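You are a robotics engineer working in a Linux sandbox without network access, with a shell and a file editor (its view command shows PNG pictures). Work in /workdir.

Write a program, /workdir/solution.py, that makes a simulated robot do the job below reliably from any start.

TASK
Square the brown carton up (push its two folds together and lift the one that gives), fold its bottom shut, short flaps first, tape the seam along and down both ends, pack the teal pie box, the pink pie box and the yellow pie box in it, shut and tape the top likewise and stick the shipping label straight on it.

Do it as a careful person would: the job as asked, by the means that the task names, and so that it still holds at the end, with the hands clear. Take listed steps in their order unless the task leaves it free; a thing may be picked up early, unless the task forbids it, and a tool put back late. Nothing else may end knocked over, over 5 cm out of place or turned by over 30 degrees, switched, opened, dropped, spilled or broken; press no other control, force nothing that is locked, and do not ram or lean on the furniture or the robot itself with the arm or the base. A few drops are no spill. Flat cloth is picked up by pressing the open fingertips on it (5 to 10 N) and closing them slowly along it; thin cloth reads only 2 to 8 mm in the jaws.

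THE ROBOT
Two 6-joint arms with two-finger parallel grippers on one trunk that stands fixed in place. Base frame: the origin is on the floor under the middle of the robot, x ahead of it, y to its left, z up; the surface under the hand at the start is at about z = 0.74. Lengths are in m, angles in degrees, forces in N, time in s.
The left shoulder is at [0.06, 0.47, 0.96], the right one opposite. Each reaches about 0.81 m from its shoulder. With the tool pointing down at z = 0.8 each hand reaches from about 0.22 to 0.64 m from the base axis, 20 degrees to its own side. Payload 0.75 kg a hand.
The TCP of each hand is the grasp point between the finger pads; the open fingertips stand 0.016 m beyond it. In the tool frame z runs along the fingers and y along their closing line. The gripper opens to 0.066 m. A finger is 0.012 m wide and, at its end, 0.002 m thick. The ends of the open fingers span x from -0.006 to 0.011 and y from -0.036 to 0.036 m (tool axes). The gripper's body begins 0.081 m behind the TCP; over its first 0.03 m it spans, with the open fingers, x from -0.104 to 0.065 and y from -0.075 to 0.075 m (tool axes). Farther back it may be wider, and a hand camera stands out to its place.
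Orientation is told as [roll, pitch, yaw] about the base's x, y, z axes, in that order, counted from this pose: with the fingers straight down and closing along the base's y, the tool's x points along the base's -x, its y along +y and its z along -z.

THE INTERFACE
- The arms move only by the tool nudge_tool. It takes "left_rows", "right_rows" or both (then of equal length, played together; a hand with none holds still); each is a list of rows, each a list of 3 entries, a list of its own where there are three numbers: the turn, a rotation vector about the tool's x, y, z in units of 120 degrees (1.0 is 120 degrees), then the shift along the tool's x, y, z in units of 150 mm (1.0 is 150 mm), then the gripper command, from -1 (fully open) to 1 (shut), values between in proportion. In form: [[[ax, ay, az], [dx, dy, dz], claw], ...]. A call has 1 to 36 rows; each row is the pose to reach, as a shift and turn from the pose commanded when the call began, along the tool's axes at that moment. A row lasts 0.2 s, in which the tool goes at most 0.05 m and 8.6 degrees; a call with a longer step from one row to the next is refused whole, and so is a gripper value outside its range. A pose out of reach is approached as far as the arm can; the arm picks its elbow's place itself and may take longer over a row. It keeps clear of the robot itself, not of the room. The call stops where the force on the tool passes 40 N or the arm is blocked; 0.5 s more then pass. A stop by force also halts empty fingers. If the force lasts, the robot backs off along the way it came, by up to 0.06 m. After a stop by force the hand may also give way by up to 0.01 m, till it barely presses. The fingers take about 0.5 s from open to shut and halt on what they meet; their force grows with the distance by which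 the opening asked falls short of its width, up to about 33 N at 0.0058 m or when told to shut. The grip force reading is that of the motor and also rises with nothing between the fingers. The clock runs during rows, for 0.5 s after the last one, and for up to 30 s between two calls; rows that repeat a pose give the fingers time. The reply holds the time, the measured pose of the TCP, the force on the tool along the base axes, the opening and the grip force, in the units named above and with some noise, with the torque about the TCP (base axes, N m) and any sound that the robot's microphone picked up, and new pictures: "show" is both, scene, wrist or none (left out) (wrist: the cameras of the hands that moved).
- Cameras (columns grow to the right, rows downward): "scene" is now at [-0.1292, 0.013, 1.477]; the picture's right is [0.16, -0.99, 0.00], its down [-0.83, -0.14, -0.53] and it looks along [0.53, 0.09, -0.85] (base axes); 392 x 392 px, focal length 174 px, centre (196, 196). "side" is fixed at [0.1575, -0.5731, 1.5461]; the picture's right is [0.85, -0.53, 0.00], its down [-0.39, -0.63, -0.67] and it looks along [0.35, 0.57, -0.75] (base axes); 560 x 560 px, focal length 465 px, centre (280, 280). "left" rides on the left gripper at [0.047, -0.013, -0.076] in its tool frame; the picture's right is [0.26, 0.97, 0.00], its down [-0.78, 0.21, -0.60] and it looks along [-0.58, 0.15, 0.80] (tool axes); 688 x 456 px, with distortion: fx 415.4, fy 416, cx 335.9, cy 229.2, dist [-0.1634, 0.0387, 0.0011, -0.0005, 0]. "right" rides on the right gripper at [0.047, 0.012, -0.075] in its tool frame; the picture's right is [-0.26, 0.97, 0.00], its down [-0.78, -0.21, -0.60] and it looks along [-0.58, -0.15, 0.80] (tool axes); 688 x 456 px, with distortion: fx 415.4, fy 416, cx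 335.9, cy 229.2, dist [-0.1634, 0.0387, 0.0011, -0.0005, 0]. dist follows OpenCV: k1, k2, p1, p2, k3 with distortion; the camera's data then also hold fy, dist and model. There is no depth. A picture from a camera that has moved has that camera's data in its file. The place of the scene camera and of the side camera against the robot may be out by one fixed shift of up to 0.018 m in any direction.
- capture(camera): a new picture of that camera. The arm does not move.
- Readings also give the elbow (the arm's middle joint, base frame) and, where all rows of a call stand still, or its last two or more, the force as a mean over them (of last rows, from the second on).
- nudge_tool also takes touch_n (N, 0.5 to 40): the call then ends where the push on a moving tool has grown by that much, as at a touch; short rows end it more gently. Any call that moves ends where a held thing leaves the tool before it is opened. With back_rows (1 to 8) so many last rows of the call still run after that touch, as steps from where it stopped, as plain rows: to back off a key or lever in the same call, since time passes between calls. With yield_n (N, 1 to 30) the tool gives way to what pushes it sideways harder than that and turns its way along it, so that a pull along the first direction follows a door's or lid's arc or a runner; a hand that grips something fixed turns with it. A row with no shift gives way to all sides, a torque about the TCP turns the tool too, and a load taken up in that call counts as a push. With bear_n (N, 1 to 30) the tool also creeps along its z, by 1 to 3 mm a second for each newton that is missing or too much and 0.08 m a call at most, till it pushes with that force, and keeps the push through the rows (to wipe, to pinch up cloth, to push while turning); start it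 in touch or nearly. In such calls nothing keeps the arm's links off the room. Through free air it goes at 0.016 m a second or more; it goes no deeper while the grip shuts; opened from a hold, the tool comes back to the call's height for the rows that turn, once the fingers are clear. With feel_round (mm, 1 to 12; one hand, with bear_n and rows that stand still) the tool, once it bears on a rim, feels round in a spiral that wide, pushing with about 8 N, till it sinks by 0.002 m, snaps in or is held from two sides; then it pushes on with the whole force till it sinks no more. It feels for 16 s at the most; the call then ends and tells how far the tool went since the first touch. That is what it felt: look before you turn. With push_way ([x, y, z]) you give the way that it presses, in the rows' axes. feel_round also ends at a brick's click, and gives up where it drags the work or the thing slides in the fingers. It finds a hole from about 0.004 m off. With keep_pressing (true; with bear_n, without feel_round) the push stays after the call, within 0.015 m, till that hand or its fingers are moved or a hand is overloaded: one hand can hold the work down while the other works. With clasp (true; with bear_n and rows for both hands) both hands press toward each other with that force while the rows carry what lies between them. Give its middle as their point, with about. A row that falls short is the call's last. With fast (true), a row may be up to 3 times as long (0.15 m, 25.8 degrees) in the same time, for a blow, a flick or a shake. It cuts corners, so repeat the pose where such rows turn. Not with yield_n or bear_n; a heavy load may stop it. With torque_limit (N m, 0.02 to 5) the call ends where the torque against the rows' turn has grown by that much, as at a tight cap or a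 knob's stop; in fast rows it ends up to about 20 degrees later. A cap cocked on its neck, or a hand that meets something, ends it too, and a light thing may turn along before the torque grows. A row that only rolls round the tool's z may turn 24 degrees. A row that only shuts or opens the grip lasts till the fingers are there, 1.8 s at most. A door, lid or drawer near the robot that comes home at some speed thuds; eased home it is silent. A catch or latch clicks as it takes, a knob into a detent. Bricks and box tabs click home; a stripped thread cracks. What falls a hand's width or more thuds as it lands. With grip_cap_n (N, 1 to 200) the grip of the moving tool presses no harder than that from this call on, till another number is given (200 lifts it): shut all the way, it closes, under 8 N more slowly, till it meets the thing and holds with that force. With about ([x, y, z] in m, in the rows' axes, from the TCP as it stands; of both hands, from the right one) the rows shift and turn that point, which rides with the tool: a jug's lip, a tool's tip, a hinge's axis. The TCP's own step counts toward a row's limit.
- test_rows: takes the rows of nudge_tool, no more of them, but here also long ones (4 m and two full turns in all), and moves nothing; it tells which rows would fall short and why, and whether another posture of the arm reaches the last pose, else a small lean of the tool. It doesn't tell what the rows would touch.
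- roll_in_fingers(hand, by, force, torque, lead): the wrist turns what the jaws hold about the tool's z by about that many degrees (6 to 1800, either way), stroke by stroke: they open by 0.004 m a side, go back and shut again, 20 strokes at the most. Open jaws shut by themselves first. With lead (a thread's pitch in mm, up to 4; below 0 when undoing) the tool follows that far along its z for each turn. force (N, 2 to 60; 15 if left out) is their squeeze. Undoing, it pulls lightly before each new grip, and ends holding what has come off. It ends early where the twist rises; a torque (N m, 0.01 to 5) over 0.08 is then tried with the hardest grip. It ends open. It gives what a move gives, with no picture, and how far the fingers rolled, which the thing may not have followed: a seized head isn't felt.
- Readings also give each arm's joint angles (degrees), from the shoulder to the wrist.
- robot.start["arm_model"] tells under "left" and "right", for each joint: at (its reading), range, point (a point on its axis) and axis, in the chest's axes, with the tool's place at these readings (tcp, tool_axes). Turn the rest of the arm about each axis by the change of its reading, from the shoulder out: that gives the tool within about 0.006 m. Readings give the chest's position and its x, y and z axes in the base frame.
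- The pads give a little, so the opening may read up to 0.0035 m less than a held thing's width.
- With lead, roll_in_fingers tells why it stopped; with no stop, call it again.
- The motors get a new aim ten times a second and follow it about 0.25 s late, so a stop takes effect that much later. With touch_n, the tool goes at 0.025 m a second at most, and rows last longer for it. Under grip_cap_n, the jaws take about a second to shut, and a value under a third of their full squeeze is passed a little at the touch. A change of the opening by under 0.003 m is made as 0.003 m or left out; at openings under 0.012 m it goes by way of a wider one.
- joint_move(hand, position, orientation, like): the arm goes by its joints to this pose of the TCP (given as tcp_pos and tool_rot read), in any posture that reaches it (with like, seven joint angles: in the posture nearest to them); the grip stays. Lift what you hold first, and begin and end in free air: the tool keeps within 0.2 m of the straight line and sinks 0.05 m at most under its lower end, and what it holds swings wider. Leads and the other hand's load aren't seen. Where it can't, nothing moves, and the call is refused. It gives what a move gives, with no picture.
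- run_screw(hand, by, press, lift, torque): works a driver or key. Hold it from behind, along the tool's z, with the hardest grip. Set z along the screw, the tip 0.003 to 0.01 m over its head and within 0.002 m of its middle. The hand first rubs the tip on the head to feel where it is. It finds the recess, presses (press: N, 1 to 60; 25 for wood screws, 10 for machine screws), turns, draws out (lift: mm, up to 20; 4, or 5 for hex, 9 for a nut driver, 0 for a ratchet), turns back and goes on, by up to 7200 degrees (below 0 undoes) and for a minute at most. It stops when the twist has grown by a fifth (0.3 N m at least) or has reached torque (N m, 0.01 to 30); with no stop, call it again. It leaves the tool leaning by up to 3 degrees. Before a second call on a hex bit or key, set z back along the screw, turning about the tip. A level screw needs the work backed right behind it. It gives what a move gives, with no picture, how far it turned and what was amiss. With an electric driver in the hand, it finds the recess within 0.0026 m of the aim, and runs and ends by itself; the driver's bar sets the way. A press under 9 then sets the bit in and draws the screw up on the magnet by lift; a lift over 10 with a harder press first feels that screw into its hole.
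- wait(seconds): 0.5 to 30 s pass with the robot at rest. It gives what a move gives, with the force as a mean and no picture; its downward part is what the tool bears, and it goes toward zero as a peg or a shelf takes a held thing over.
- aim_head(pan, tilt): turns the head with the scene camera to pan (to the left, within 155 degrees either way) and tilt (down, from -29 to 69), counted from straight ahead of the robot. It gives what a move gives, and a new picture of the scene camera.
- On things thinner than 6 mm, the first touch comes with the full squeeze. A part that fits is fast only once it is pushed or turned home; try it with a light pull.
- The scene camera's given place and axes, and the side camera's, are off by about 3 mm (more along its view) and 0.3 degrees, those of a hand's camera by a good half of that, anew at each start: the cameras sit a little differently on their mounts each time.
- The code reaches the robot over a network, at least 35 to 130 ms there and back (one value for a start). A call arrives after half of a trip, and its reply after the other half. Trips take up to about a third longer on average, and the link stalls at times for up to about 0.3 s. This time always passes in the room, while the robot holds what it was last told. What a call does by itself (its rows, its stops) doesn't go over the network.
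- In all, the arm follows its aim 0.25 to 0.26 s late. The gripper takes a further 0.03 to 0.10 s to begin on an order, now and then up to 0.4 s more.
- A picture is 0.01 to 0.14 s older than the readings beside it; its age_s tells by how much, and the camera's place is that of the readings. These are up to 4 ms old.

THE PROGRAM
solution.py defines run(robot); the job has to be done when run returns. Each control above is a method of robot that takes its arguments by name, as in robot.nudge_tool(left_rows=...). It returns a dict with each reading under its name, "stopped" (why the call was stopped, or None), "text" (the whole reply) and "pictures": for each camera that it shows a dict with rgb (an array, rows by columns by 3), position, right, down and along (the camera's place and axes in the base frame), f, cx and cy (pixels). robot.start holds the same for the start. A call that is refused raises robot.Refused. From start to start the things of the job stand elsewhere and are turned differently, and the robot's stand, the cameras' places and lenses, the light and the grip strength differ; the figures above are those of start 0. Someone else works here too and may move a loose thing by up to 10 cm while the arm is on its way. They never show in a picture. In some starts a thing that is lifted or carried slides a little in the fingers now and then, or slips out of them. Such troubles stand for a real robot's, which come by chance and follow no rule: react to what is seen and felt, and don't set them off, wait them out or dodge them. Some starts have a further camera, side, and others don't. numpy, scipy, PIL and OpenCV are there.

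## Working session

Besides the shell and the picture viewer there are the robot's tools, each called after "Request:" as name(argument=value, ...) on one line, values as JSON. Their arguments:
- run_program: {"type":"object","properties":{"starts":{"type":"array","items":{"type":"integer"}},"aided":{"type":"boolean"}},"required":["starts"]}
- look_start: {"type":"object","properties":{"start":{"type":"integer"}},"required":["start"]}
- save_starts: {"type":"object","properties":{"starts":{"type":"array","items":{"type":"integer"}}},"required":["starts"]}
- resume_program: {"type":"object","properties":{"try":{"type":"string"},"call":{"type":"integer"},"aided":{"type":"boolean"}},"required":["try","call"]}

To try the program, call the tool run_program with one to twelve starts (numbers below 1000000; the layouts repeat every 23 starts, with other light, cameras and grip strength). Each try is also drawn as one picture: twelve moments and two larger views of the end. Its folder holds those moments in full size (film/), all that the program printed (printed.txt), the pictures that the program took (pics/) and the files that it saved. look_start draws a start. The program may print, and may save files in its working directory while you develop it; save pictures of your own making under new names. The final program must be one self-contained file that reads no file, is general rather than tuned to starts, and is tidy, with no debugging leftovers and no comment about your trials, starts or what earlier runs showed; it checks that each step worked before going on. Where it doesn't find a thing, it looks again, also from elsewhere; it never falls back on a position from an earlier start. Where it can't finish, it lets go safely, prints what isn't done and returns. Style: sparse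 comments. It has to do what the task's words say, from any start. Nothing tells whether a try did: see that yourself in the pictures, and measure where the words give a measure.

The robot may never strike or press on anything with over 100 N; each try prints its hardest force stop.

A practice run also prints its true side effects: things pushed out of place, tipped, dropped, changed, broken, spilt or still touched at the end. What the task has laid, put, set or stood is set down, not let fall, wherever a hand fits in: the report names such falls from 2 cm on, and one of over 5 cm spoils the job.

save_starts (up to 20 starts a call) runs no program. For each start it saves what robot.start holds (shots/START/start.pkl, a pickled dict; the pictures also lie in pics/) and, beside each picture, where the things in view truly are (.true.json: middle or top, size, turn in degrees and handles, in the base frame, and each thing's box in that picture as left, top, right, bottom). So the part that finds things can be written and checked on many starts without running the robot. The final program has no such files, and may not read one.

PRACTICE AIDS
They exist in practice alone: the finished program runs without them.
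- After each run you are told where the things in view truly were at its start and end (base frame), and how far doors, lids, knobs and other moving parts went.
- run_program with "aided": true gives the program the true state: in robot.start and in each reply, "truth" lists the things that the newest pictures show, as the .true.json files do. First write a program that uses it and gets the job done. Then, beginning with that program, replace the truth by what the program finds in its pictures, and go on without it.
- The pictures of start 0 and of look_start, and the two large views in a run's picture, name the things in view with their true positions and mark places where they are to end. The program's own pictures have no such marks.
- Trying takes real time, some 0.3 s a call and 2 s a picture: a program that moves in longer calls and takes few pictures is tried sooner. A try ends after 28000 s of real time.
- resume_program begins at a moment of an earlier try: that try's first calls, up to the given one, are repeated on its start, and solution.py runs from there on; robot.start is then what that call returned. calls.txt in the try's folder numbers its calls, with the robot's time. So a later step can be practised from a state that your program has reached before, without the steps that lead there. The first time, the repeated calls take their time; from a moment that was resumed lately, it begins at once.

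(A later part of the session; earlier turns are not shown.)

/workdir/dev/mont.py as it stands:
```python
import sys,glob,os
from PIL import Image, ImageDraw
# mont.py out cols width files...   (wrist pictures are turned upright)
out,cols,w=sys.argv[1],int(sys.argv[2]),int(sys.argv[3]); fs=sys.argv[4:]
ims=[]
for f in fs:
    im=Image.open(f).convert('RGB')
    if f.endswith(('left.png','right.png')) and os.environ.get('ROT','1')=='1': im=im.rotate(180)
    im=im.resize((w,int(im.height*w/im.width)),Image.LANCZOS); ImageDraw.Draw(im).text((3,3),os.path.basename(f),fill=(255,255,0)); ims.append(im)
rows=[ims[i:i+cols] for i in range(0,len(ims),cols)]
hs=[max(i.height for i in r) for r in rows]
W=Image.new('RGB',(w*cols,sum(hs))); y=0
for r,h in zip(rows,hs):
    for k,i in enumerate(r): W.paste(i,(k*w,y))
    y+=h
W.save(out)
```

```bash
cd /workdir; ls dev runs; cat dev/e14.py
```

```text
dev:
base.py
bot2.py
bot3.py
cal1.py
cal2.py
dry.py
e1.py
e10.py
e11.py
e12.py
e13.py
e14.py
e2.py
e3.py
e4.py
e5.py
e6.py
e7.py
e8.py
e9.py
gun.py
ident.py
ident2.py
ident3.py
kin.py
mont.py
ortho.py
plan1.py
vis.py

runs:
003_start5
004_start21
005_start21
005_start22
006_start22
007_start22
008_start22
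009_start22
010_start22
011_start22
012_start22
013_start22
014_start22
015_start22
016_start22
017_start22
018_start22
019_start22
def front(b):
    for t in b.last.get('truth',[]):
        if t['name']=='brown carton': return np.array(t['centre']),t['yaw']
    return np.array([0.425,-0.105,0.742]),-90
def run(robot):
    b = Bot(robot)
    RL=lean(35,-60,True); RR=lean(10,30,True,-1)
    b.jmove('left',[0.465,0.0,0.86],RL); b.jmove('right',[0.465,-0.26,0.86],RR); b.show('jm',q=True)
    b.go(left=tip([0.465,0.01,0.76],RL), right=tip([0.465,-0.23,0.765],RR))
    b.go(left=dict(by=[0,0,-0.011],F=[0,0,-2]), right=dict(by=[0,0,-0.012],F=[0,0,-2]),step=0.005); b.show('down')
    b.go(left=dict(by=[-0.04,-0.04,0]), right=dict(by=[-0.04,-0.04,0]),step=0.008); b.show('drag'); ang(b)
    b.go(left=dict(by=[0,0,0.08],F=O3), right=dict(by=[0,0,0.08],F=O3)); b.cap('side'); ang(b)
    c,yaw=front(b); A=rz(np.radians(yaw+90))
    def W(x,y,z): return np.r_[c[:2],0]+A@[x-0.465,y+0.065,z]
    RL=A@lean(48,-10,sg=-1); RR=A@lean(45,90,sg=1); w=0.06; X=0.41; Y=-0.07
    b.jgo(left=tip(W(0.325,Y,0.82),RL,w=0), right=tip(W(X,-0.335,0.82),RR,-w/2,w=w))
    b.go(left=tip(W(0.325,Y,0.765),RL), right=tip(W(X,-0.335,0.765),RR,-w/2))
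    b.go(left=tip(W(0.33,Y,0.748),RL), right=tip(W(X,-0.335,0.742),RR,-w/2),step=0.006); b.settle('left')
    b.go(left=tip(W(0.342,Y,0.748),RL),step=0.003); b.go(left=tip(W(0.345,Y,0.744),RL),step=0.002)
    b.go(left=dict(F=[0,0,-9]),hold=1); b.show('press',['left'],q=True)
    b.go(right=tip(W(X,-0.312,0.742),RR,-w/2),step=0.004)
    def P(a):
        r=np.interp(a,[0,30],[0.142,0.132]); a=np.radians(a)
        return tip(W(X,-0.17-r*np.cos(a)-0.0035*np.sin(a),0.7435+r*np.sin(a)-0.0035*np.cos(a)),RR,-w/2,w=w)
    def mv(a,c,n=None):
        b.play({'right':[row(P(t)) for t in np.linspace(a,c,n or int(abs(a-c)/5)+1)]}); return ang(b,'%d'%c)
    mv(1,90); mv(90,153); b.show('153'); b.cap('side'); ang(b); mv(153,100); mv(100,80); b.wait(3); ang(b)
    b.go(right=dict(by=[0,-0.06,0.05]),left=dict(F=O3,by=[-0.005,0,0.005])); b.go(left=dict(by=[-0.02,0.02,0.06])); b.cap('side'); ang(b); keep(b,'sq')
```

```bash
cd /workdir; cat dev/base.py dev/kin.py dev/vis.py dev/bot3.py; cat x.sh lg.sh pic.sh
```

```text
import numpy as np, cv2, json, time, pickle
from scipy.spatial.transform import Rotation as Rot
np.set_printoptions(precision=4, suppress=True, linewidth=200)
R0 = np.diag([-1.0, 1.0, -1.0])
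def rpy(r, p, y):
    return Rot.from_euler('xyz', [r, p, y], degrees=True).as_matrix() @ R0
def to_rpy(R):
    return Rot.from_matrix(R @ R0).as_euler('xyz', degrees=True)
def rv(R):
    return Rot.from_matrix(R).as_rotvec()
def ex(v):
    return Rot.from_rotvec(v).as_matrix()
def unit(v):
    v = np.asarray(v, float); return v / np.linalg.norm(v)
def axes(z, y):
    z = unit(z); y = np.asarray(y, float); y = unit(y - z * (y @ z))
    return np.column_stack([np.cross(y, z), y, z])
H = ('left', 'right')
def cam_pose(h, at, dirn, dist, up):
    c = np.array([0.047, -0.013 if h == 'left' else 0.012, -0.076]); sg = 1 if h == 'left' else -1
    al = unit([-0.58, 0.15 * sg, 0.80]); ri = unit([0.26 * sg, 0.97, 0]); ri = unit(ri - al * (ri @ al)); dn = np.cross(al, ri)
    a = unit(dirn); d = -np.array(up, float); d = unit(d - a * (d @ a)); r = np.cross(d, a)
    R = np.column_stack([r, d, a]) @ np.column_stack([ri, dn, al]).T
    return np.array(at) - a * dist - R @ c, R
def rz(t): c, s = np.cos(t), np.sin(t); return np.array([[c, -s, 0], [s, c, 0], [0, 0, 1]])
def ry(t): c, s = np.cos(t), np.sin(t); return np.array([[c, 0, s], [0, 1, 0], [-s, 0, c]])
def rx(t): c, s = np.cos(t), np.sin(t); return np.array([[1, 0, 0], [0, c, -s], [0, s, c]])
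def q6(q): return np.radians(np.array(q)[[0, 1, 3, 4, 5, 6]])
def wrap(a): return (a + np.pi) % (2 * np.pi) - np.pi
class Arm:
    def __init__(s, m, chest=(0, 0, 0.96)):
        s.rng = q6(m['range']); s.sg = np.sign(m['axis'][0][2]); s.sh = np.array(m['point'][1]) + chest
        s.up = np.array([0.05955, 0, 0.3]); s.fore = 0.3; s.hand = 0.1998
    def fk(s, q, full=False):
        A = rz(s.sg * q[0]) @ ry(q[1]); el = s.sh + A @ s.up
        B = A @ ry(q[2]); w = el + B[:, 2] * s.fore
        R = B @ rz(s.sg * q[3]) @ ry(q[4]) @ rz(s.sg * q[5])
        p = w + R[:, 2] * s.hand
        return (p, R, el, w) if full else (p, R)
    def joints(s, q):
        _, R, el, w = s.fk(q, True); A = rz(s.sg * q[0]); C = A @ ry(q[1] + q[2]) @ rz(s.sg * q[3])
        return np.array([s.sg * A[:, 2], A[:, 1], A[:, 1], s.sg * C[:, 2], C[:, 1], s.sg * R[:, 2]]), np.array([s.sh, s.sh, el, w, w, w])
    def ik(s, p, R, near):
        """Returns the joints and the margin to the nearest limit (rad; below 0 when out of reach)."""
        d = p - R[:, 2] * s.hand - s.sh; r = np.hypot(d[0], d[1]); L = np.hypot(r, d[2])
        a = np.linalg.norm(s.up); bend = np.arctan2(s.up[0], s.up[2])
        c = (L * L - a * a - s.fore ** 2) / (2 * a * s.fore); e = np.arccos(np.clip(c, -1, 1))
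        az = np.arctan2(d[1], d[0])
        q2 = np.arctan2(r, d[2]) - np.arctan2(s.fore * np.sin(e), a + s.fore * np.cos(e)) - bend; q3 = e + bend
        W = (rz(az) @ ry(q2 + q3)).T @ R
        q5 = np.arccos(np.clip(W[2, 2], -1, 1)); best = None
        for f in (1, -1):
            q4 = np.arctan2(f * W[1, 2], f * W[0, 2]); V = (rz(q4) @ ry(f * q5)).T @ W
            q = np.array([s.sg * az, q2, q3, s.sg * q4, f * q5, s.sg * np.arctan2(V[1, 0], V[0, 0])])
            q[[3, 5]] = near[[3, 5]] + wrap(q[[3, 5]] - near[[3, 5]])
            k = np.abs(q - near)[3:].sum()
            if best is None or k < best[0]: best = (k, q)
        q = best[1]
        return q, min((q - s.rng[:, 0]).min(), (s.rng[:, 1] - q).min(), e if c < 1 else (1 - c) * 5)
class Cam:
    """Pinhole camera with OpenCV distortion; R's columns are right, down, along."""
    def __init__(s, pic):
        s.p = np.array(pic['position'], float)
        u, _, vt = np.linalg.svd(np.column_stack([pic['right'], pic['down'], pic['along']])); s.R = u @ vt
        s.f = np.array([pic['f'], pic.get('fy', pic['f'])]); s.c = np.array([pic['cx'], pic['cy']]) - 0.5
        s.d = np.array(pic['dist'], float) if pic.get('dist') is not None else np.zeros(5)
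        s.rgb = pic['rgb']
    def pix(s, X):
        z = np.maximum(X[..., 2:], 1e-3); x = X[..., :2] / z
        r2 = np.minimum((x ** 2).sum(-1, keepdims=True), 2.0); k1, k2, p1, p2, k3 = s.d
        a, b = x[..., :1], x[..., 1:]
        t = np.concatenate([2 * p1 * a * b + p2 * (r2 + 2 * a * a), p1 * (r2 + 2 * b * b) + 2 * p2 * a * b], -1)
        return (x * (1 + r2 * (k1 + r2 * (k2 + r2 * k3))) + t) * s.f + s.c
    def proj(s, P):
        return s.pix((np.asarray(P, float) - s.p) @ s.R)
    def ray(s, uv):
        uv = np.asarray(uv, float); x = (uv - s.c) / s.f
        for _ in range(12):
            x = x + (uv - s.pix(np.concatenate([x, np.ones_like(x[..., :1])], -1))) / s.f
        return np.concatenate([x, np.ones_like(x[..., :1])], -1) @ s.R.T
    def on(s, uv, z):
        r = s.ray(uv); return s.p + r * ((z - s.p[2]) / r[..., 2:])
def bil(img, uv):
    m = uv.astype(np.float32); sh = m.shape[:-1]; m = m.reshape(-1, m.shape[-2], 2)
    o = cv2.remap(img, m[..., 0], m[..., 1], cv2.INTER_LINEAR, borderMode=cv2.BORDER_REPLICATE)
    return o.reshape(sh + img.shape[2:])
LOG = open('log.txt', 'w')
def log(*a):
    print(*a, file=LOG, flush=True)
DQ = {'left': [-0.39, -0.03, -0.22, -0.22, 1.79, 1.26], 'right': [0.57, 0.32, -0.4, -1.32, 0.01, -2.37]}
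CM = {'left': [-2.7, 1.4, 0.3], 'right': [-1.8, -0.2, 0]}
STIFF = np.array([50, 143, 166, 30, 37, 20.0])
DEAD = np.radians([0.15, 0.8, 0.6, 0.3, 0.4, 0.25])
Z = np.array([0, 0, 1.0])
O3 = np.zeros(3)
def op(w): return float(np.clip(1 - 2 * w / 0.066, -1, 1))
class Hand:
    def __init__(s, name, start):
        s.name = name; s.arm = Arm(start['arm_model'][name])
        s.dq = np.radians(DQ[name]); s.mount = np.array(CM[name]) / 1000
        s.note(start); s.q = s.qm + s.dq; s.cmd = s.raw
        s.way = np.zeros(6); s.bias = np.zeros(6); s.w = 0.066; s.F = O3; s.load = 0.0; s.load_at = O3
    def note(s, r):
        n = s.name; s.raw = np.array(r[n + '_tcp_pos']), rpy(*r[n + '_tool_rot'])
        s.qm = s.arm.ik(*s.raw, q6(r[n + '_joint angles']))[0] if abs(r[n + '_joint angles'][5]) > 15 else q6(r[n + '_joint angles'])
        s.p, s.R = s.arm.fk(s.qm + s.dq); s.width = r[n + '_width']; s.force = np.array(r[n + '_wrist_force']); s.grip = r[n + '_grasp_force']
    @property
    def aim(s): return s.arm.fk(s.q)
    def give(s, q, F):
        p, R, el, w = s.arm.fk(q, True); ax, at = s.arm.joints(q)
        def tq(pt, f, n): return np.where(np.arange(6) < n, (np.cross(pt - at, f) * ax).sum(1), 0)
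        g = 0.42 * 9.81 * Z
        t = tq(s.arm.sh + 0.88 * (el - s.arm.sh), 0.79 * g, 2) + tq(el + 0.62 * (w - el), 0.74 * g, 3) + tq(w + 0.45 * (p - w), 0.54 * g, 6)
        return (t + tq(p, F, 6) + tq(p + R @ s.load_at, s.load * Z, 6)) / STIFF
class Bot:
    n = 0
    def __init__(s, robot, state=None):
        s.r = robot; s.last = robot.start
        if state: s.__dict__.update(state)
        else: s.h = {h: Hand(h, robot.start) for h in H}
        s.L, s.R = s.h['left'], s.h['right']; s.note(robot.start); s.n -= 1
    def note(s, r):
        s.last = r; s.n += 1
        for h in s.h.values(): h.note(r)
        return r
    def jmove(s, name, p, R):
        h = s.h[name]; q = solve(h, p, R); h.way = np.sign(q - h.q); h.bias = np.zeros(6); h.F = O3
        qc = q - h.dq + h.give(q, O3) + 0.85 * DEAD * h.way; cp, cR = h.arm.fk(qc)
        s.note(s.r.joint_move(hand=name, position=cp.tolist(), orientation=to_rpy(cR).tolist(), like=np.insert(np.degrees(qc), 2, 0).tolist()))
        h.q = q; h.cmd = (cp, cR)
    def play(s, paths, **kw):
        """paths: for each hand a list of (position, rotation, opening, force) or (joints, opening, force)."""
        n = max(len(p) for p in paths.values()); Q = {}
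        for name, path in paths.items():
            h = s.h[name]; Q[name] = [np.r_[h.arm.ik(*h.cmd, h.q)[0], h.w]]
            for it in path + path[-1:] * (n - len(path)):
                if len(it) == 4:
                    q, m = h.arm.ik(it[0], it[1], h.q)
                    if m < 0: log('UNREACH', name, it[0].round(3), to_rpy(it[1]).round(), round(m, 3), np.degrees(q).round())
                else: q = it[0]
                h.way = np.clip(h.way + (q - h.q) / 0.002, -1, 1); h.q, h.w, h.F = q, it[-2], np.array(it[-1], float)
                Q[name].append(np.r_[q - h.dq + h.give(q, h.F) + 0.85 * DEAD * h.way + h.bias, h.w])
        rows = []
        for i in range(n):
            k = 1
            while True:
                P = {a: [(*s.h[a].arm.fk(v[:6]), Q[a][i + 1][6]) for v in np.linspace(Q[a][i], Q[a][i + 1], k + 1)] for a in Q}
                if all(np.linalg.norm(u[0] - v[0]) < 0.048 and np.linalg.norm(rv(u[1].T @ v[1])) < 0.145 for p in P.values() for u, v in zip(p, p[1:])) and all(abs(Q[a][i + 1] - Q[a][i]).max() < 0.25 * k for a in Q): break
                k += 1
            if k > 3: log('JUMP', i, k, [np.degrees(Q[a][i + 1][:6]).round() for a in Q])
            rows += [{a: P[a][j] for a in Q} for j in range(1, k + 1)]
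        for i in range(0, len(rows), 36):
            part = rows[i:i + 36]; args = {}
            for a in Q:
                cp, cR = s.h[a].cmd
                args[a + '_rows'] = [[(np.degrees(rv(cR.T @ r[a][1])) / 120).tolist(), (cR.T @ (r[a][0] - cp) / 0.15).tolist(), op(r[a][2])] for r in part]
                s.h[a].cmd = part[-1][a][:2]
            r = s.note(s.r.nudge_tool(**args, **kw))
            extra = [l for l in r['text'].split('\n') if l and not l.startswith(('left', 'right', 'chest', 'head', 't:', 'pictures'))]
            if extra: log('TEXT', extra)
            if r['stopped']:
                log('STOP', r['stopped'])
                for a in Q:
                    h = s.h[a]; h.q = h.qm + h.dq; h.cmd = h.arm.fk(h.qm + h.give(h.q, O3)); h.way = h.way * 0; h.bias = h.bias * 0
                return False
        return True
    def go(s, step=0.035, turn=7, hold=0, kw={}, **t):
        """Straight lines; each target is a dict with any of p, R, w, F."""
        n = 1; T = {}
        for a, v in t.items():
            h = s.h[a]; cp, cR = h.aim
            p = np.array(v.get('p', cp), float) + v.get('by', O3); R = v.get('R', cR)
            T[a] = (cp, cR, p, rv(cR.T @ R), v.get('w', h.w), h.F, np.array(v.get('F', h.F), float))
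            n = max(n, int(np.ceil(np.linalg.norm(p - cp) / step)), int(np.ceil(np.degrees(np.linalg.norm(T[a][3])) / turn)), int(np.ceil(np.linalg.norm(T[a][6] - h.F) / 2)))
        ks = list(np.arange(1, n + 1) / n) + [1] * hold
        return s.play({a: [(cp + (p - cp) * k, cR @ ex(w * k), c, f0 + (f1 - f0) * k) for k in ks] for a, (cp, cR, p, w, c, f0, f1) in T.items()}, **kw)
    def jgo(s, **t):
        Q = {a: solve(s.h[a], v['p'], v['R']) for a, v in t.items()}
        n = max(int(np.ceil(abs(Q[a] - s.h[a].q).max() / 0.1)) for a in t) + 1
        return s.play({a: [(q, v.get('w', s.h[a].w), O3) for q in np.linspace(s.h[a].q, Q[a], n + 1)[1:]] for a, v in t.items()})
    def settle(s, *names, tol=0.0015, tries=3):
        for _ in range(tries):
            todo = [a for a in names if np.linalg.norm(s.h[a].p - s.h[a].aim[0]) > tol]
            if not todo: break
            for a in todo:
                h = s.h[a]; e = h.q - h.dq - h.qm; big = abs(e) > 0.0015
                h.bias = h.bias + e * big; h.way = np.where(big, np.sign(e), h.way)
            s.play({a: [(s.h[a].q, s.h[a].w, s.h[a].F)] for a in todo})
    def wait(s, t): s.note(s.r.wait(seconds=t))
    def cap(s, cam, tag=None):
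        r = s.last = s.r.capture(camera=cam); s.n += 1; c = Cam(r['pictures'][cam])
        if cam in H:
            h = s.h[cam]; D = h.R @ h.raw[1].T; c.p = h.p + D @ (c.p - h.raw[0]) + h.R @ h.mount; c.R = D @ c.R
        if tag:
            pickle.dump((c.__dict__, r.get('truth'), {a: (h.p, h.R) for a, h in s.h.items()}), open('%s.pkl' % tag, 'wb'))
        return c
    def show(s, tag, hs=H, q=False):
        for a in hs:
            h = s.h[a]; cp, cR = h.aim
            log(tag, 'c%d' % s.n, a[0], 'p', h.p.round(3), 'dp', ((h.p - cp) * 1000).round(1), 'dq', np.degrees(h.qm + h.dq - h.q).round(1), 'F', h.force.round(), 'w', h.width, *(('q', np.degrees(h.qm).round().astype(int)) if q else ()))
    def truth(s, *keys):
        for t in s.last.get('truth', []):
            if any(k in t['name'] for k in keys):
                log('  T', t['name'].replace('brown carton', 'C'), *[t[k] for k in ('centre', 'top', 'now') if k in t], *['%s %s' % (k, t[k]) for k in ('yaw', 'tilt') if k in t])
def solve(h, p, R):
    """The posture with most room to the limits that is near the present one."""
    best = None
    for n4 in (-1.5, 0, 1.5):
        for n5 in (-1, 1):
            for n6 in (-2, 0, 2):
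                q, m = h.arm.ik(np.array(p, float), R, np.array([0, 0, 0, n4, n5, n6]))
                k = np.abs(q - h.q).sum() + 10 * max(0, 0.5 - m) + 2 * max(0, abs(q[3]) - 1.6)
                if best is None or k < best[0]: best = (k, q, m)
    if best[2] < 0: log('UNREACH', h.name, p, to_rpy(R).round(), best[2])
    return best[1]
def keep(b, name):
    log('KEEP', name, 'call', b.n)
    pickle.dump({'n': b.n, 'h': {a: {k: v for k, v in h.__dict__.items() if k != 'arm'} for a, h in b.h.items()}}, open(name + '.state', 'wb'))
def restore(robot, run, name):
    import glob
    st = pickle.load(open(glob.glob('/workdir/runs/%03d_*/%s.state' % (run, name))[0], 'rb')); am = pickle.load(open('/workdir/shots/22/start.pkl', 'rb'))['arm_model']
    for a, d in st['h'].items():
        h = st['h'][a] = Hand.__new__(Hand); h.__dict__.update(d); h.arm = Arm(am[a])
    return Bot(robot, st)
def ang(b, tag=''):
    T = {t['name'].replace('brown carton', '').strip(): t for t in b.last.get('truth', [])}
    s = ' '.join('%s=%.0f' % (''.join(w[0] for w in k.split()), t['now']) for k, t in sorted(T.items()) if 'now' in t)
    c = T.get('')
    log('   ', tag, s, *((c['centre'], c['yaw'], c['tilt']) if c else ()))
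    return T
def tip(p, R, y=0.0, x=0.0, **k):
    return dict(p=np.array(p, float) - R @ [x, y, 0.017], R=R, **k)
def hd(a): return np.array([np.cos(np.radians(a)), np.sin(np.radians(a)), 0])
def lean(t,az,wide=False,sg=1):
    t=np.radians(t); d=hd(az); return axes(d*np.sin(t)-Z*np.cos(t),sg*(np.cross(Z,d) if wide else d*np.cos(t)+Z*np.sin(t)))
def row(d,F=O3): return (d['p'],d['R'],d['w'],d.get('F',F))
#!/bin/sh
cd /workdir; ./mk.sh dev/base.py dev/kin.py dev/vis.py dev/bot3.py "$@"; python3 dev/dry.py 2>&1 | tail -20
#!/bin/sh
# lg.sh [RUN] : compact log (latest run by default)
d=$(ls -d /workdir/runs/${1:-}* | tail -1); echo $d
sed 's/  */ /g; s/\[ /[/g; s/\. / /g; s/\.]/]/g' $d/log.txt | cut -c1-${2:-200}
#!/bin/sh
# pic.sh cols width [pattern] : montage of the latest run's own pictures
d=$(ls -d /workdir/runs/${RUN:-}* | tail -1)
python3 /workdir/dev/mont.py /tmp/m.png $1 $2 $(ls $d/pics/*.png | grep -v '/000_' | grep -E "${3:-.}" | sort)
```

```bash
cd /workdir; sed -i 's/RR=lean(10,30,True,-1)/RR=lean(10,30,True,1)/' dev/e14.py; ./x.sh dev/e14.py; cat dev/dry.py; cat dev/gun.py
```

```text
# dry run of solution.py with an ideal robot
import pickle,sys,os,copy,numpy as np
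from scipy.spatial.transform import Rotation as Rot
os.makedirs('/tmp/dry',exist_ok=True); src=open('/workdir/solution.py').read(); st=pickle.load(open('/workdir/shots/%s/start.pkl'%(sys.argv[1] if len(sys.argv)>1 else 22),'rb')); os.chdir('/tmp/dry')
G={}; exec(src,G); K={'np':np}; exec(open('/workdir/dev/base.py').read()+open('/workdir/dev/kin.py').read(),K)
class Fake:
    class Refused(Exception): pass
    def __init__(s):
        st['truth']=[]; s.start=st; s.d=dict(st); s.d['text']=''; s.arm={h:K['Arm'](st['arm_model'][h]) for h in('left','right')}
    def nudge_tool(s,**k):
        d=s.d=dict(s.d)
        for h in('left','right'):
            if h+'_rows' not in k: continue
            p0=np.array(d[h+'_tcp_pos']); R0=K['rpy'](*d[h+'_tool_rot']); q=K['q6'](d[h+'_joint angles']); lp,lR=p0,R0
            for i,(a,t,c) in enumerate(k[h+'_rows']):
                p=p0+R0@np.array(t)*.15; R=R0@K['ex'](np.radians(np.array(a)*120)); qn,m=s.arm[h].ik(p,R,q)
                if np.linalg.norm(p-lp)>.05 or np.degrees(np.linalg.norm(K['rv'](lR.T@R)))>8.6: print('STEP',h,i,p.round(3),np.linalg.norm(p-lp),np.degrees(np.linalg.norm(K['rv'](lR.T@R))))
                if abs(qn-q).max()>.45: print('JUMP',h,i,p.round(3),np.degrees(qn).round())
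                q=qn; lp,lR=p,R
            d[h+'_tcp_pos']=p.tolist(); d[h+'_tool_rot']=K['to_rpy'](R).tolist(); d[h+'_joint angles']=np.degrees(np.insert(q,2,0)).tolist()
        return d
    def joint_move(s,hand,position,orientation,like):
        d=s.d=dict(s.d); d[hand+'_tcp_pos']=position; d[hand+'_tool_rot']=orientation; d[hand+'_joint angles']=like; return d
    def capture(s,camera): return s.d
    def wait(s,seconds): return s.d
    def aim_head(s,pan,tilt): return s.d
G['run'](Fake())
os.system('grep -E "UNREACH|JUMP" log.txt | head -20')
Z = np.array([0, 0, 1.0])
def hd(a): return np.array([np.cos(np.radians(a)), np.sin(np.radians(a)), 0])
def gunR(psi, phi):
    M = hd(psi); f = np.radians(phi)
    u = -Z * np.cos(f) - M * np.sin(f); v = -Z * np.sin(f) + M * np.cos(f)
    return np.column_stack([u, -v, np.cross(Z, M)])
GP, GR = np.array([-0.1957, 0.033, -0.0028]), rpy(0, -39, 0)
def hand(p, R): return np.array(p) + R @ GP, R @ GR
def take_gun(b, o=(0.6415, -0.52, 0.773)):
    p, R = np.array(o) + [-0.187, 0.033, -0.002], rpy(0, -10, 0)
    b.go(right=(p - R[:, 2] * 0.07 + Z * 0.04, R, op(0.05))); b.go(right=(p - R[:, 2] * 0.05,)); b.go(right=(p,), step=0.01, hold=2); b.show('at', ['right'])
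    b.go(right=(p, R, 1), hold=4); b.show('grip', ['right']); b.cap('right', 'grip')
    b.go(right=(p + Z * 0.2,), step=0.015, hold=3); b.show('lift', ['right']); b.cap('right', 'lift'); b.truth('tape', rep=b.rep)
```

View /workdir/start0/pics/000_side.png

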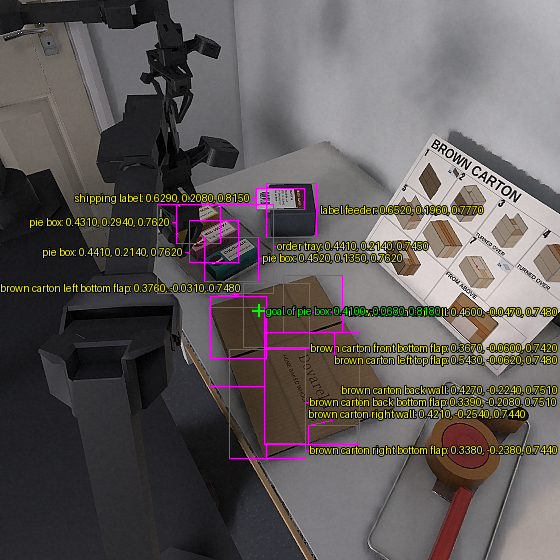

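Request:
run_program(starts=[22], aided=true)

```text
start 22: the program ran to its end; ended at 42 s after 26 calls; force stops 0; side effects: none; picture: runs/020_start22/film.png
truly, at the start (base frame, m): brown carton middle [0.465, -0.065, 0.742], turned -90.0 degrees; pie box middle [0.43, 0.125, 0.762], turned 0.0 degrees; brown carton inside top [0.42, -0.065, 0.818], turned -90.0 degrees; pie box middle [0.43, 0.205, 0.762], turned 0.0 degrees; pie box middle [0.43, 0.285, 0.762], turned 0.0 degrees; shipping label middle [0.62, 0.16, 0.815], turned -90.0 degrees; order tray middle [0.43, 0.205, 0.745], turned -90.0 degrees; brown carton left bottom flap middle [0.38, -0.035, 0.748], turned to 0.0 degrees (shut 90.0, open 0.0); brown carton front bottom flap middle [0.376, -0.065, 0.742], turned to 0.0 degrees (shut 90.0, open 0.0); brown carton back bottom flap middle [0.376, -0.215, 0.751], turned to 0.0 degrees (shut 90.0, open 0.0); brown carton left wall middle [0.465, -0.035, 0.748], turned to 2.0 degrees (shut 90.0, open 0.0); brown carton right bottom flap middle [0.38, -0.245, 0.744], turned to -0.0 degrees (shut 90.0, open 0.0); brown carton back wall middle [0.465, -0.215, 0.751], turned to 178.0 degrees (shut 90.0, open 0.0); brown carton right wall middle [0.465, -0.245, 0.744], turned to 2.0 degrees (shut 90.0, open 0.0); label feeder middle [0.646, 0.16, 0.777], turned -90.0 degrees; brown carton left top flap middle [0.55, -0.035, 0.748], turned to 0.0 degrees (shut 90.0, open 0.0)
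truly, at the end (base frame, m): brown carton middle [0.44, -0.096, 0.742], turned -90.0 degrees; pie box middle [0.43, 0.125, 0.762], turned 0.0 degrees; brown carton inside top [0.396, -0.096, 0.818], turned -90.0 degrees; pie box middle [0.43, 0.205, 0.762], turned 0.0 degrees; pie box middle [0.43, 0.285, 0.762], turned 0.0 degrees; shipping label middle [0.62, 0.16, 0.815], turned -90.0 degrees; brown carton front bottom flap middle [0.351, -0.097, 0.742], turned to 0.0 degrees (shut 90.0, open 0.0); brown carton left bottom flap middle [0.355, -0.067, 0.748], turned to 0.0 degrees (shut 90.0, open 0.0); brown carton back bottom flap middle [0.352, -0.247, 0.751], turned to 0.0 degrees (shut 90.0, open 0.0); brown carton left wall middle [0.44, -0.066, 0.748], turned to 2.0 degrees (shut 90.0, open 0.0); brown carton right bottom flap middle [0.356, -0.277, 0.744], turned to -0.0 degrees (shut 90.0, open 0.0); brown carton back wall middle [0.441, -0.246, 0.751], turned to 178.0 degrees (shut 90.0, open 0.0); brown carton right wall middle [0.441, -0.276, 0.744], turned to 2.0 degrees (shut 90.0, open 0.0); brown carton back top flap middle [0.53, -0.246, 0.751], turned to 0.0 degrees (shut 90.0, open 0.0); brown carton right top flap middle [0.526, -0.276, 0.744], turned to -0.0 degrees (shut 90.0, open 0.0); brown carton left top flap middle [0.525, -0.066, 0.748], turned to 0.0 degrees (shut 90.0, open 0.0)
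truly, parts that move: brown carton left bottom flap turns from 90 (shut) to 0 (open) degrees: 0 at the start, 0 to 0 on the way, 0 at the end; brown carton front bottom flap turns from 90 (shut) to 0 (open) degrees: 0 at the start, 0 to 0 on the way, 0 at the end; brown carton back bottom flap turns from 90 (shut) to 0 (open) degrees: 0 at the start, 0 to 0 on the way, 0 at the end; brown carton left wall turns from 90 (shut) to 0 (open) degrees: 2 at the start, 2 to 2 on the way, 2 at the end; brown carton right bottom flap turns from 90 (shut) to 0 (open) degrees: -0 at the start, -0 to -0 on the way, -0 at the end; brown carton back wall turns from 90 (shut) to 0 (open) degrees: 178 at the start, 178 to 178 on the way, 178 at the end; brown carton right wall turns from 90 (shut) to 0 (open) degrees: 2 at the start, 2 to 2 on the way, 2 at the end; brown carton left top flap turns from 90 (shut) to 0 (open) degrees: 0 at the start, 0 to 0 on the way, 0 at the end
```

```bash
cd /workdir; ./lg.sh; ./pic.sh 3 500
```

```text
/workdir/runs/020_start22
jm c2 l p [0.465 -0 0.862] dp [0.3 -0 1.6] dq [0.1 -0.3 0.3 -0.2 -0.5 0.4] F [-8 8 1] w 0.0661 q [47 39 76 15 29 -24]
jm c2 r p [0.465 -0.26 0.86 ] dp [0 -0.5 -0.3] dq [-0.1 0.1 -0 0.2 0.1 -0.1] F [0 0 4] w 0.0661 q [27 22 100 2 48 -1]
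down c4 l p [0.461 0.018 0.768] dp [0.8 -0.9 5 ] dq [-0.1 -0.5 0 0.4 0.2 0.1] F [-6 7 12] w 0.0661
down c4 r p [0.461 -0.234 0.769] dp [-1.2 -2.2 -0.6] dq [-0.2 -0.1 0.2 0 0.2 -0.3] F [-5 -4 8] w 0.0661
drag c5 l p [0.438 -0.013 0.769] dp [17.6 8.1 5.9] dq [-1.7 -0.3 -0.2 0.2 -0.6 0 ] F [-3 8 10] w 0.0655
drag c5 r p [0.421 -0.271 0.77 ] dp [-1.4 0.5 -0.2] dq [0.2 -0.1 0.3 -0 -0.3 -0.3] F [8 5 -1] w 0.0661
 bbf=0 btf=0 bw=178 fbf=0 lbf=0 ltf=0 lw=2 rbf=-0 rtf=-0 rw=2 [0.443, -0.097, 0.742] -91.0 0
 bbf=0 btf=0 bw=178 fbf=0 lbf=0 ltf=0 lw=2 rbf=-0 rtf=-0 rw=2 [0.44, -0.096, 0.742] -90.0 0
press c16 l p [0.296 -0.094 0.825] dp [-11.9 4.8 69.1] dq [1 -9.7 4.7 3.7 -3.5 -4.4] F [-0 -4 2] w 0.0 q [81 54 63 126 -61 7]
 90 bbf=0 btf=0 bw=178 fbf=0 ftf=0 lbf=0 ltf=0 lw=2 rbf=-0 rw=2 [0.44, -0.096, 0.742] -90.0 0
 153 bbf=0 btf=0 bw=178 fbf=0 ftf=0 lbf=0 ltf=0 lw=2 rbf=-0 rw=2 [0.44, -0.096, 0.742] -90.0 0
153 c19 l p [0.295 -0.093 0.823] dp [-12.1 5.6 67.7] dq [1 -9.7 5 3.7 -3.4 -4.3] F [1 -6 2] w 0.0
153 c19 r p [0.383 -0.075 0.885] dp [-1.8 0.6 45.3] dq [0.2 -5.8 -1 -8 2.6 10.7] F [-5 -5 2] w 0.06
 bbf=0 btf=0 bw=178 fbf=0 ftf=0 lbf=0 ltf=0 lw=2 rbf=-0 rw=2 [0.44, -0.096, 0.742] -90.0 0
 100 bbf=0 btf=0 bw=178 fbf=0 ftf=0 lbf=0 ltf=0 lw=2 rbf=-0 rw=2 [0.44, -0.096, 0.742] -90.0 0
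 80 bbf=0 btf=0 bw=178 fbf=0 ftf=0 lbf=0 ltf=0 lw=2 rbf=-0 rw=2 [0.44, -0.096, 0.742] -90.0 0
 bbf=0 btf=0 bw=178 fbf=0 ftf=0 lbf=0 ltf=0 lw=2 rbf=-0 rw=2 [0.44, -0.096, 0.742] -90.0 0
 bbf=0 btf=0 bw=178 fbf=0 lbf=0 ltf=0 lw=2 rbf=-0 rtf=-0 rw=2 [0.44, -0.096, 0.742] -90.0 0
KEEP sq call 26
```

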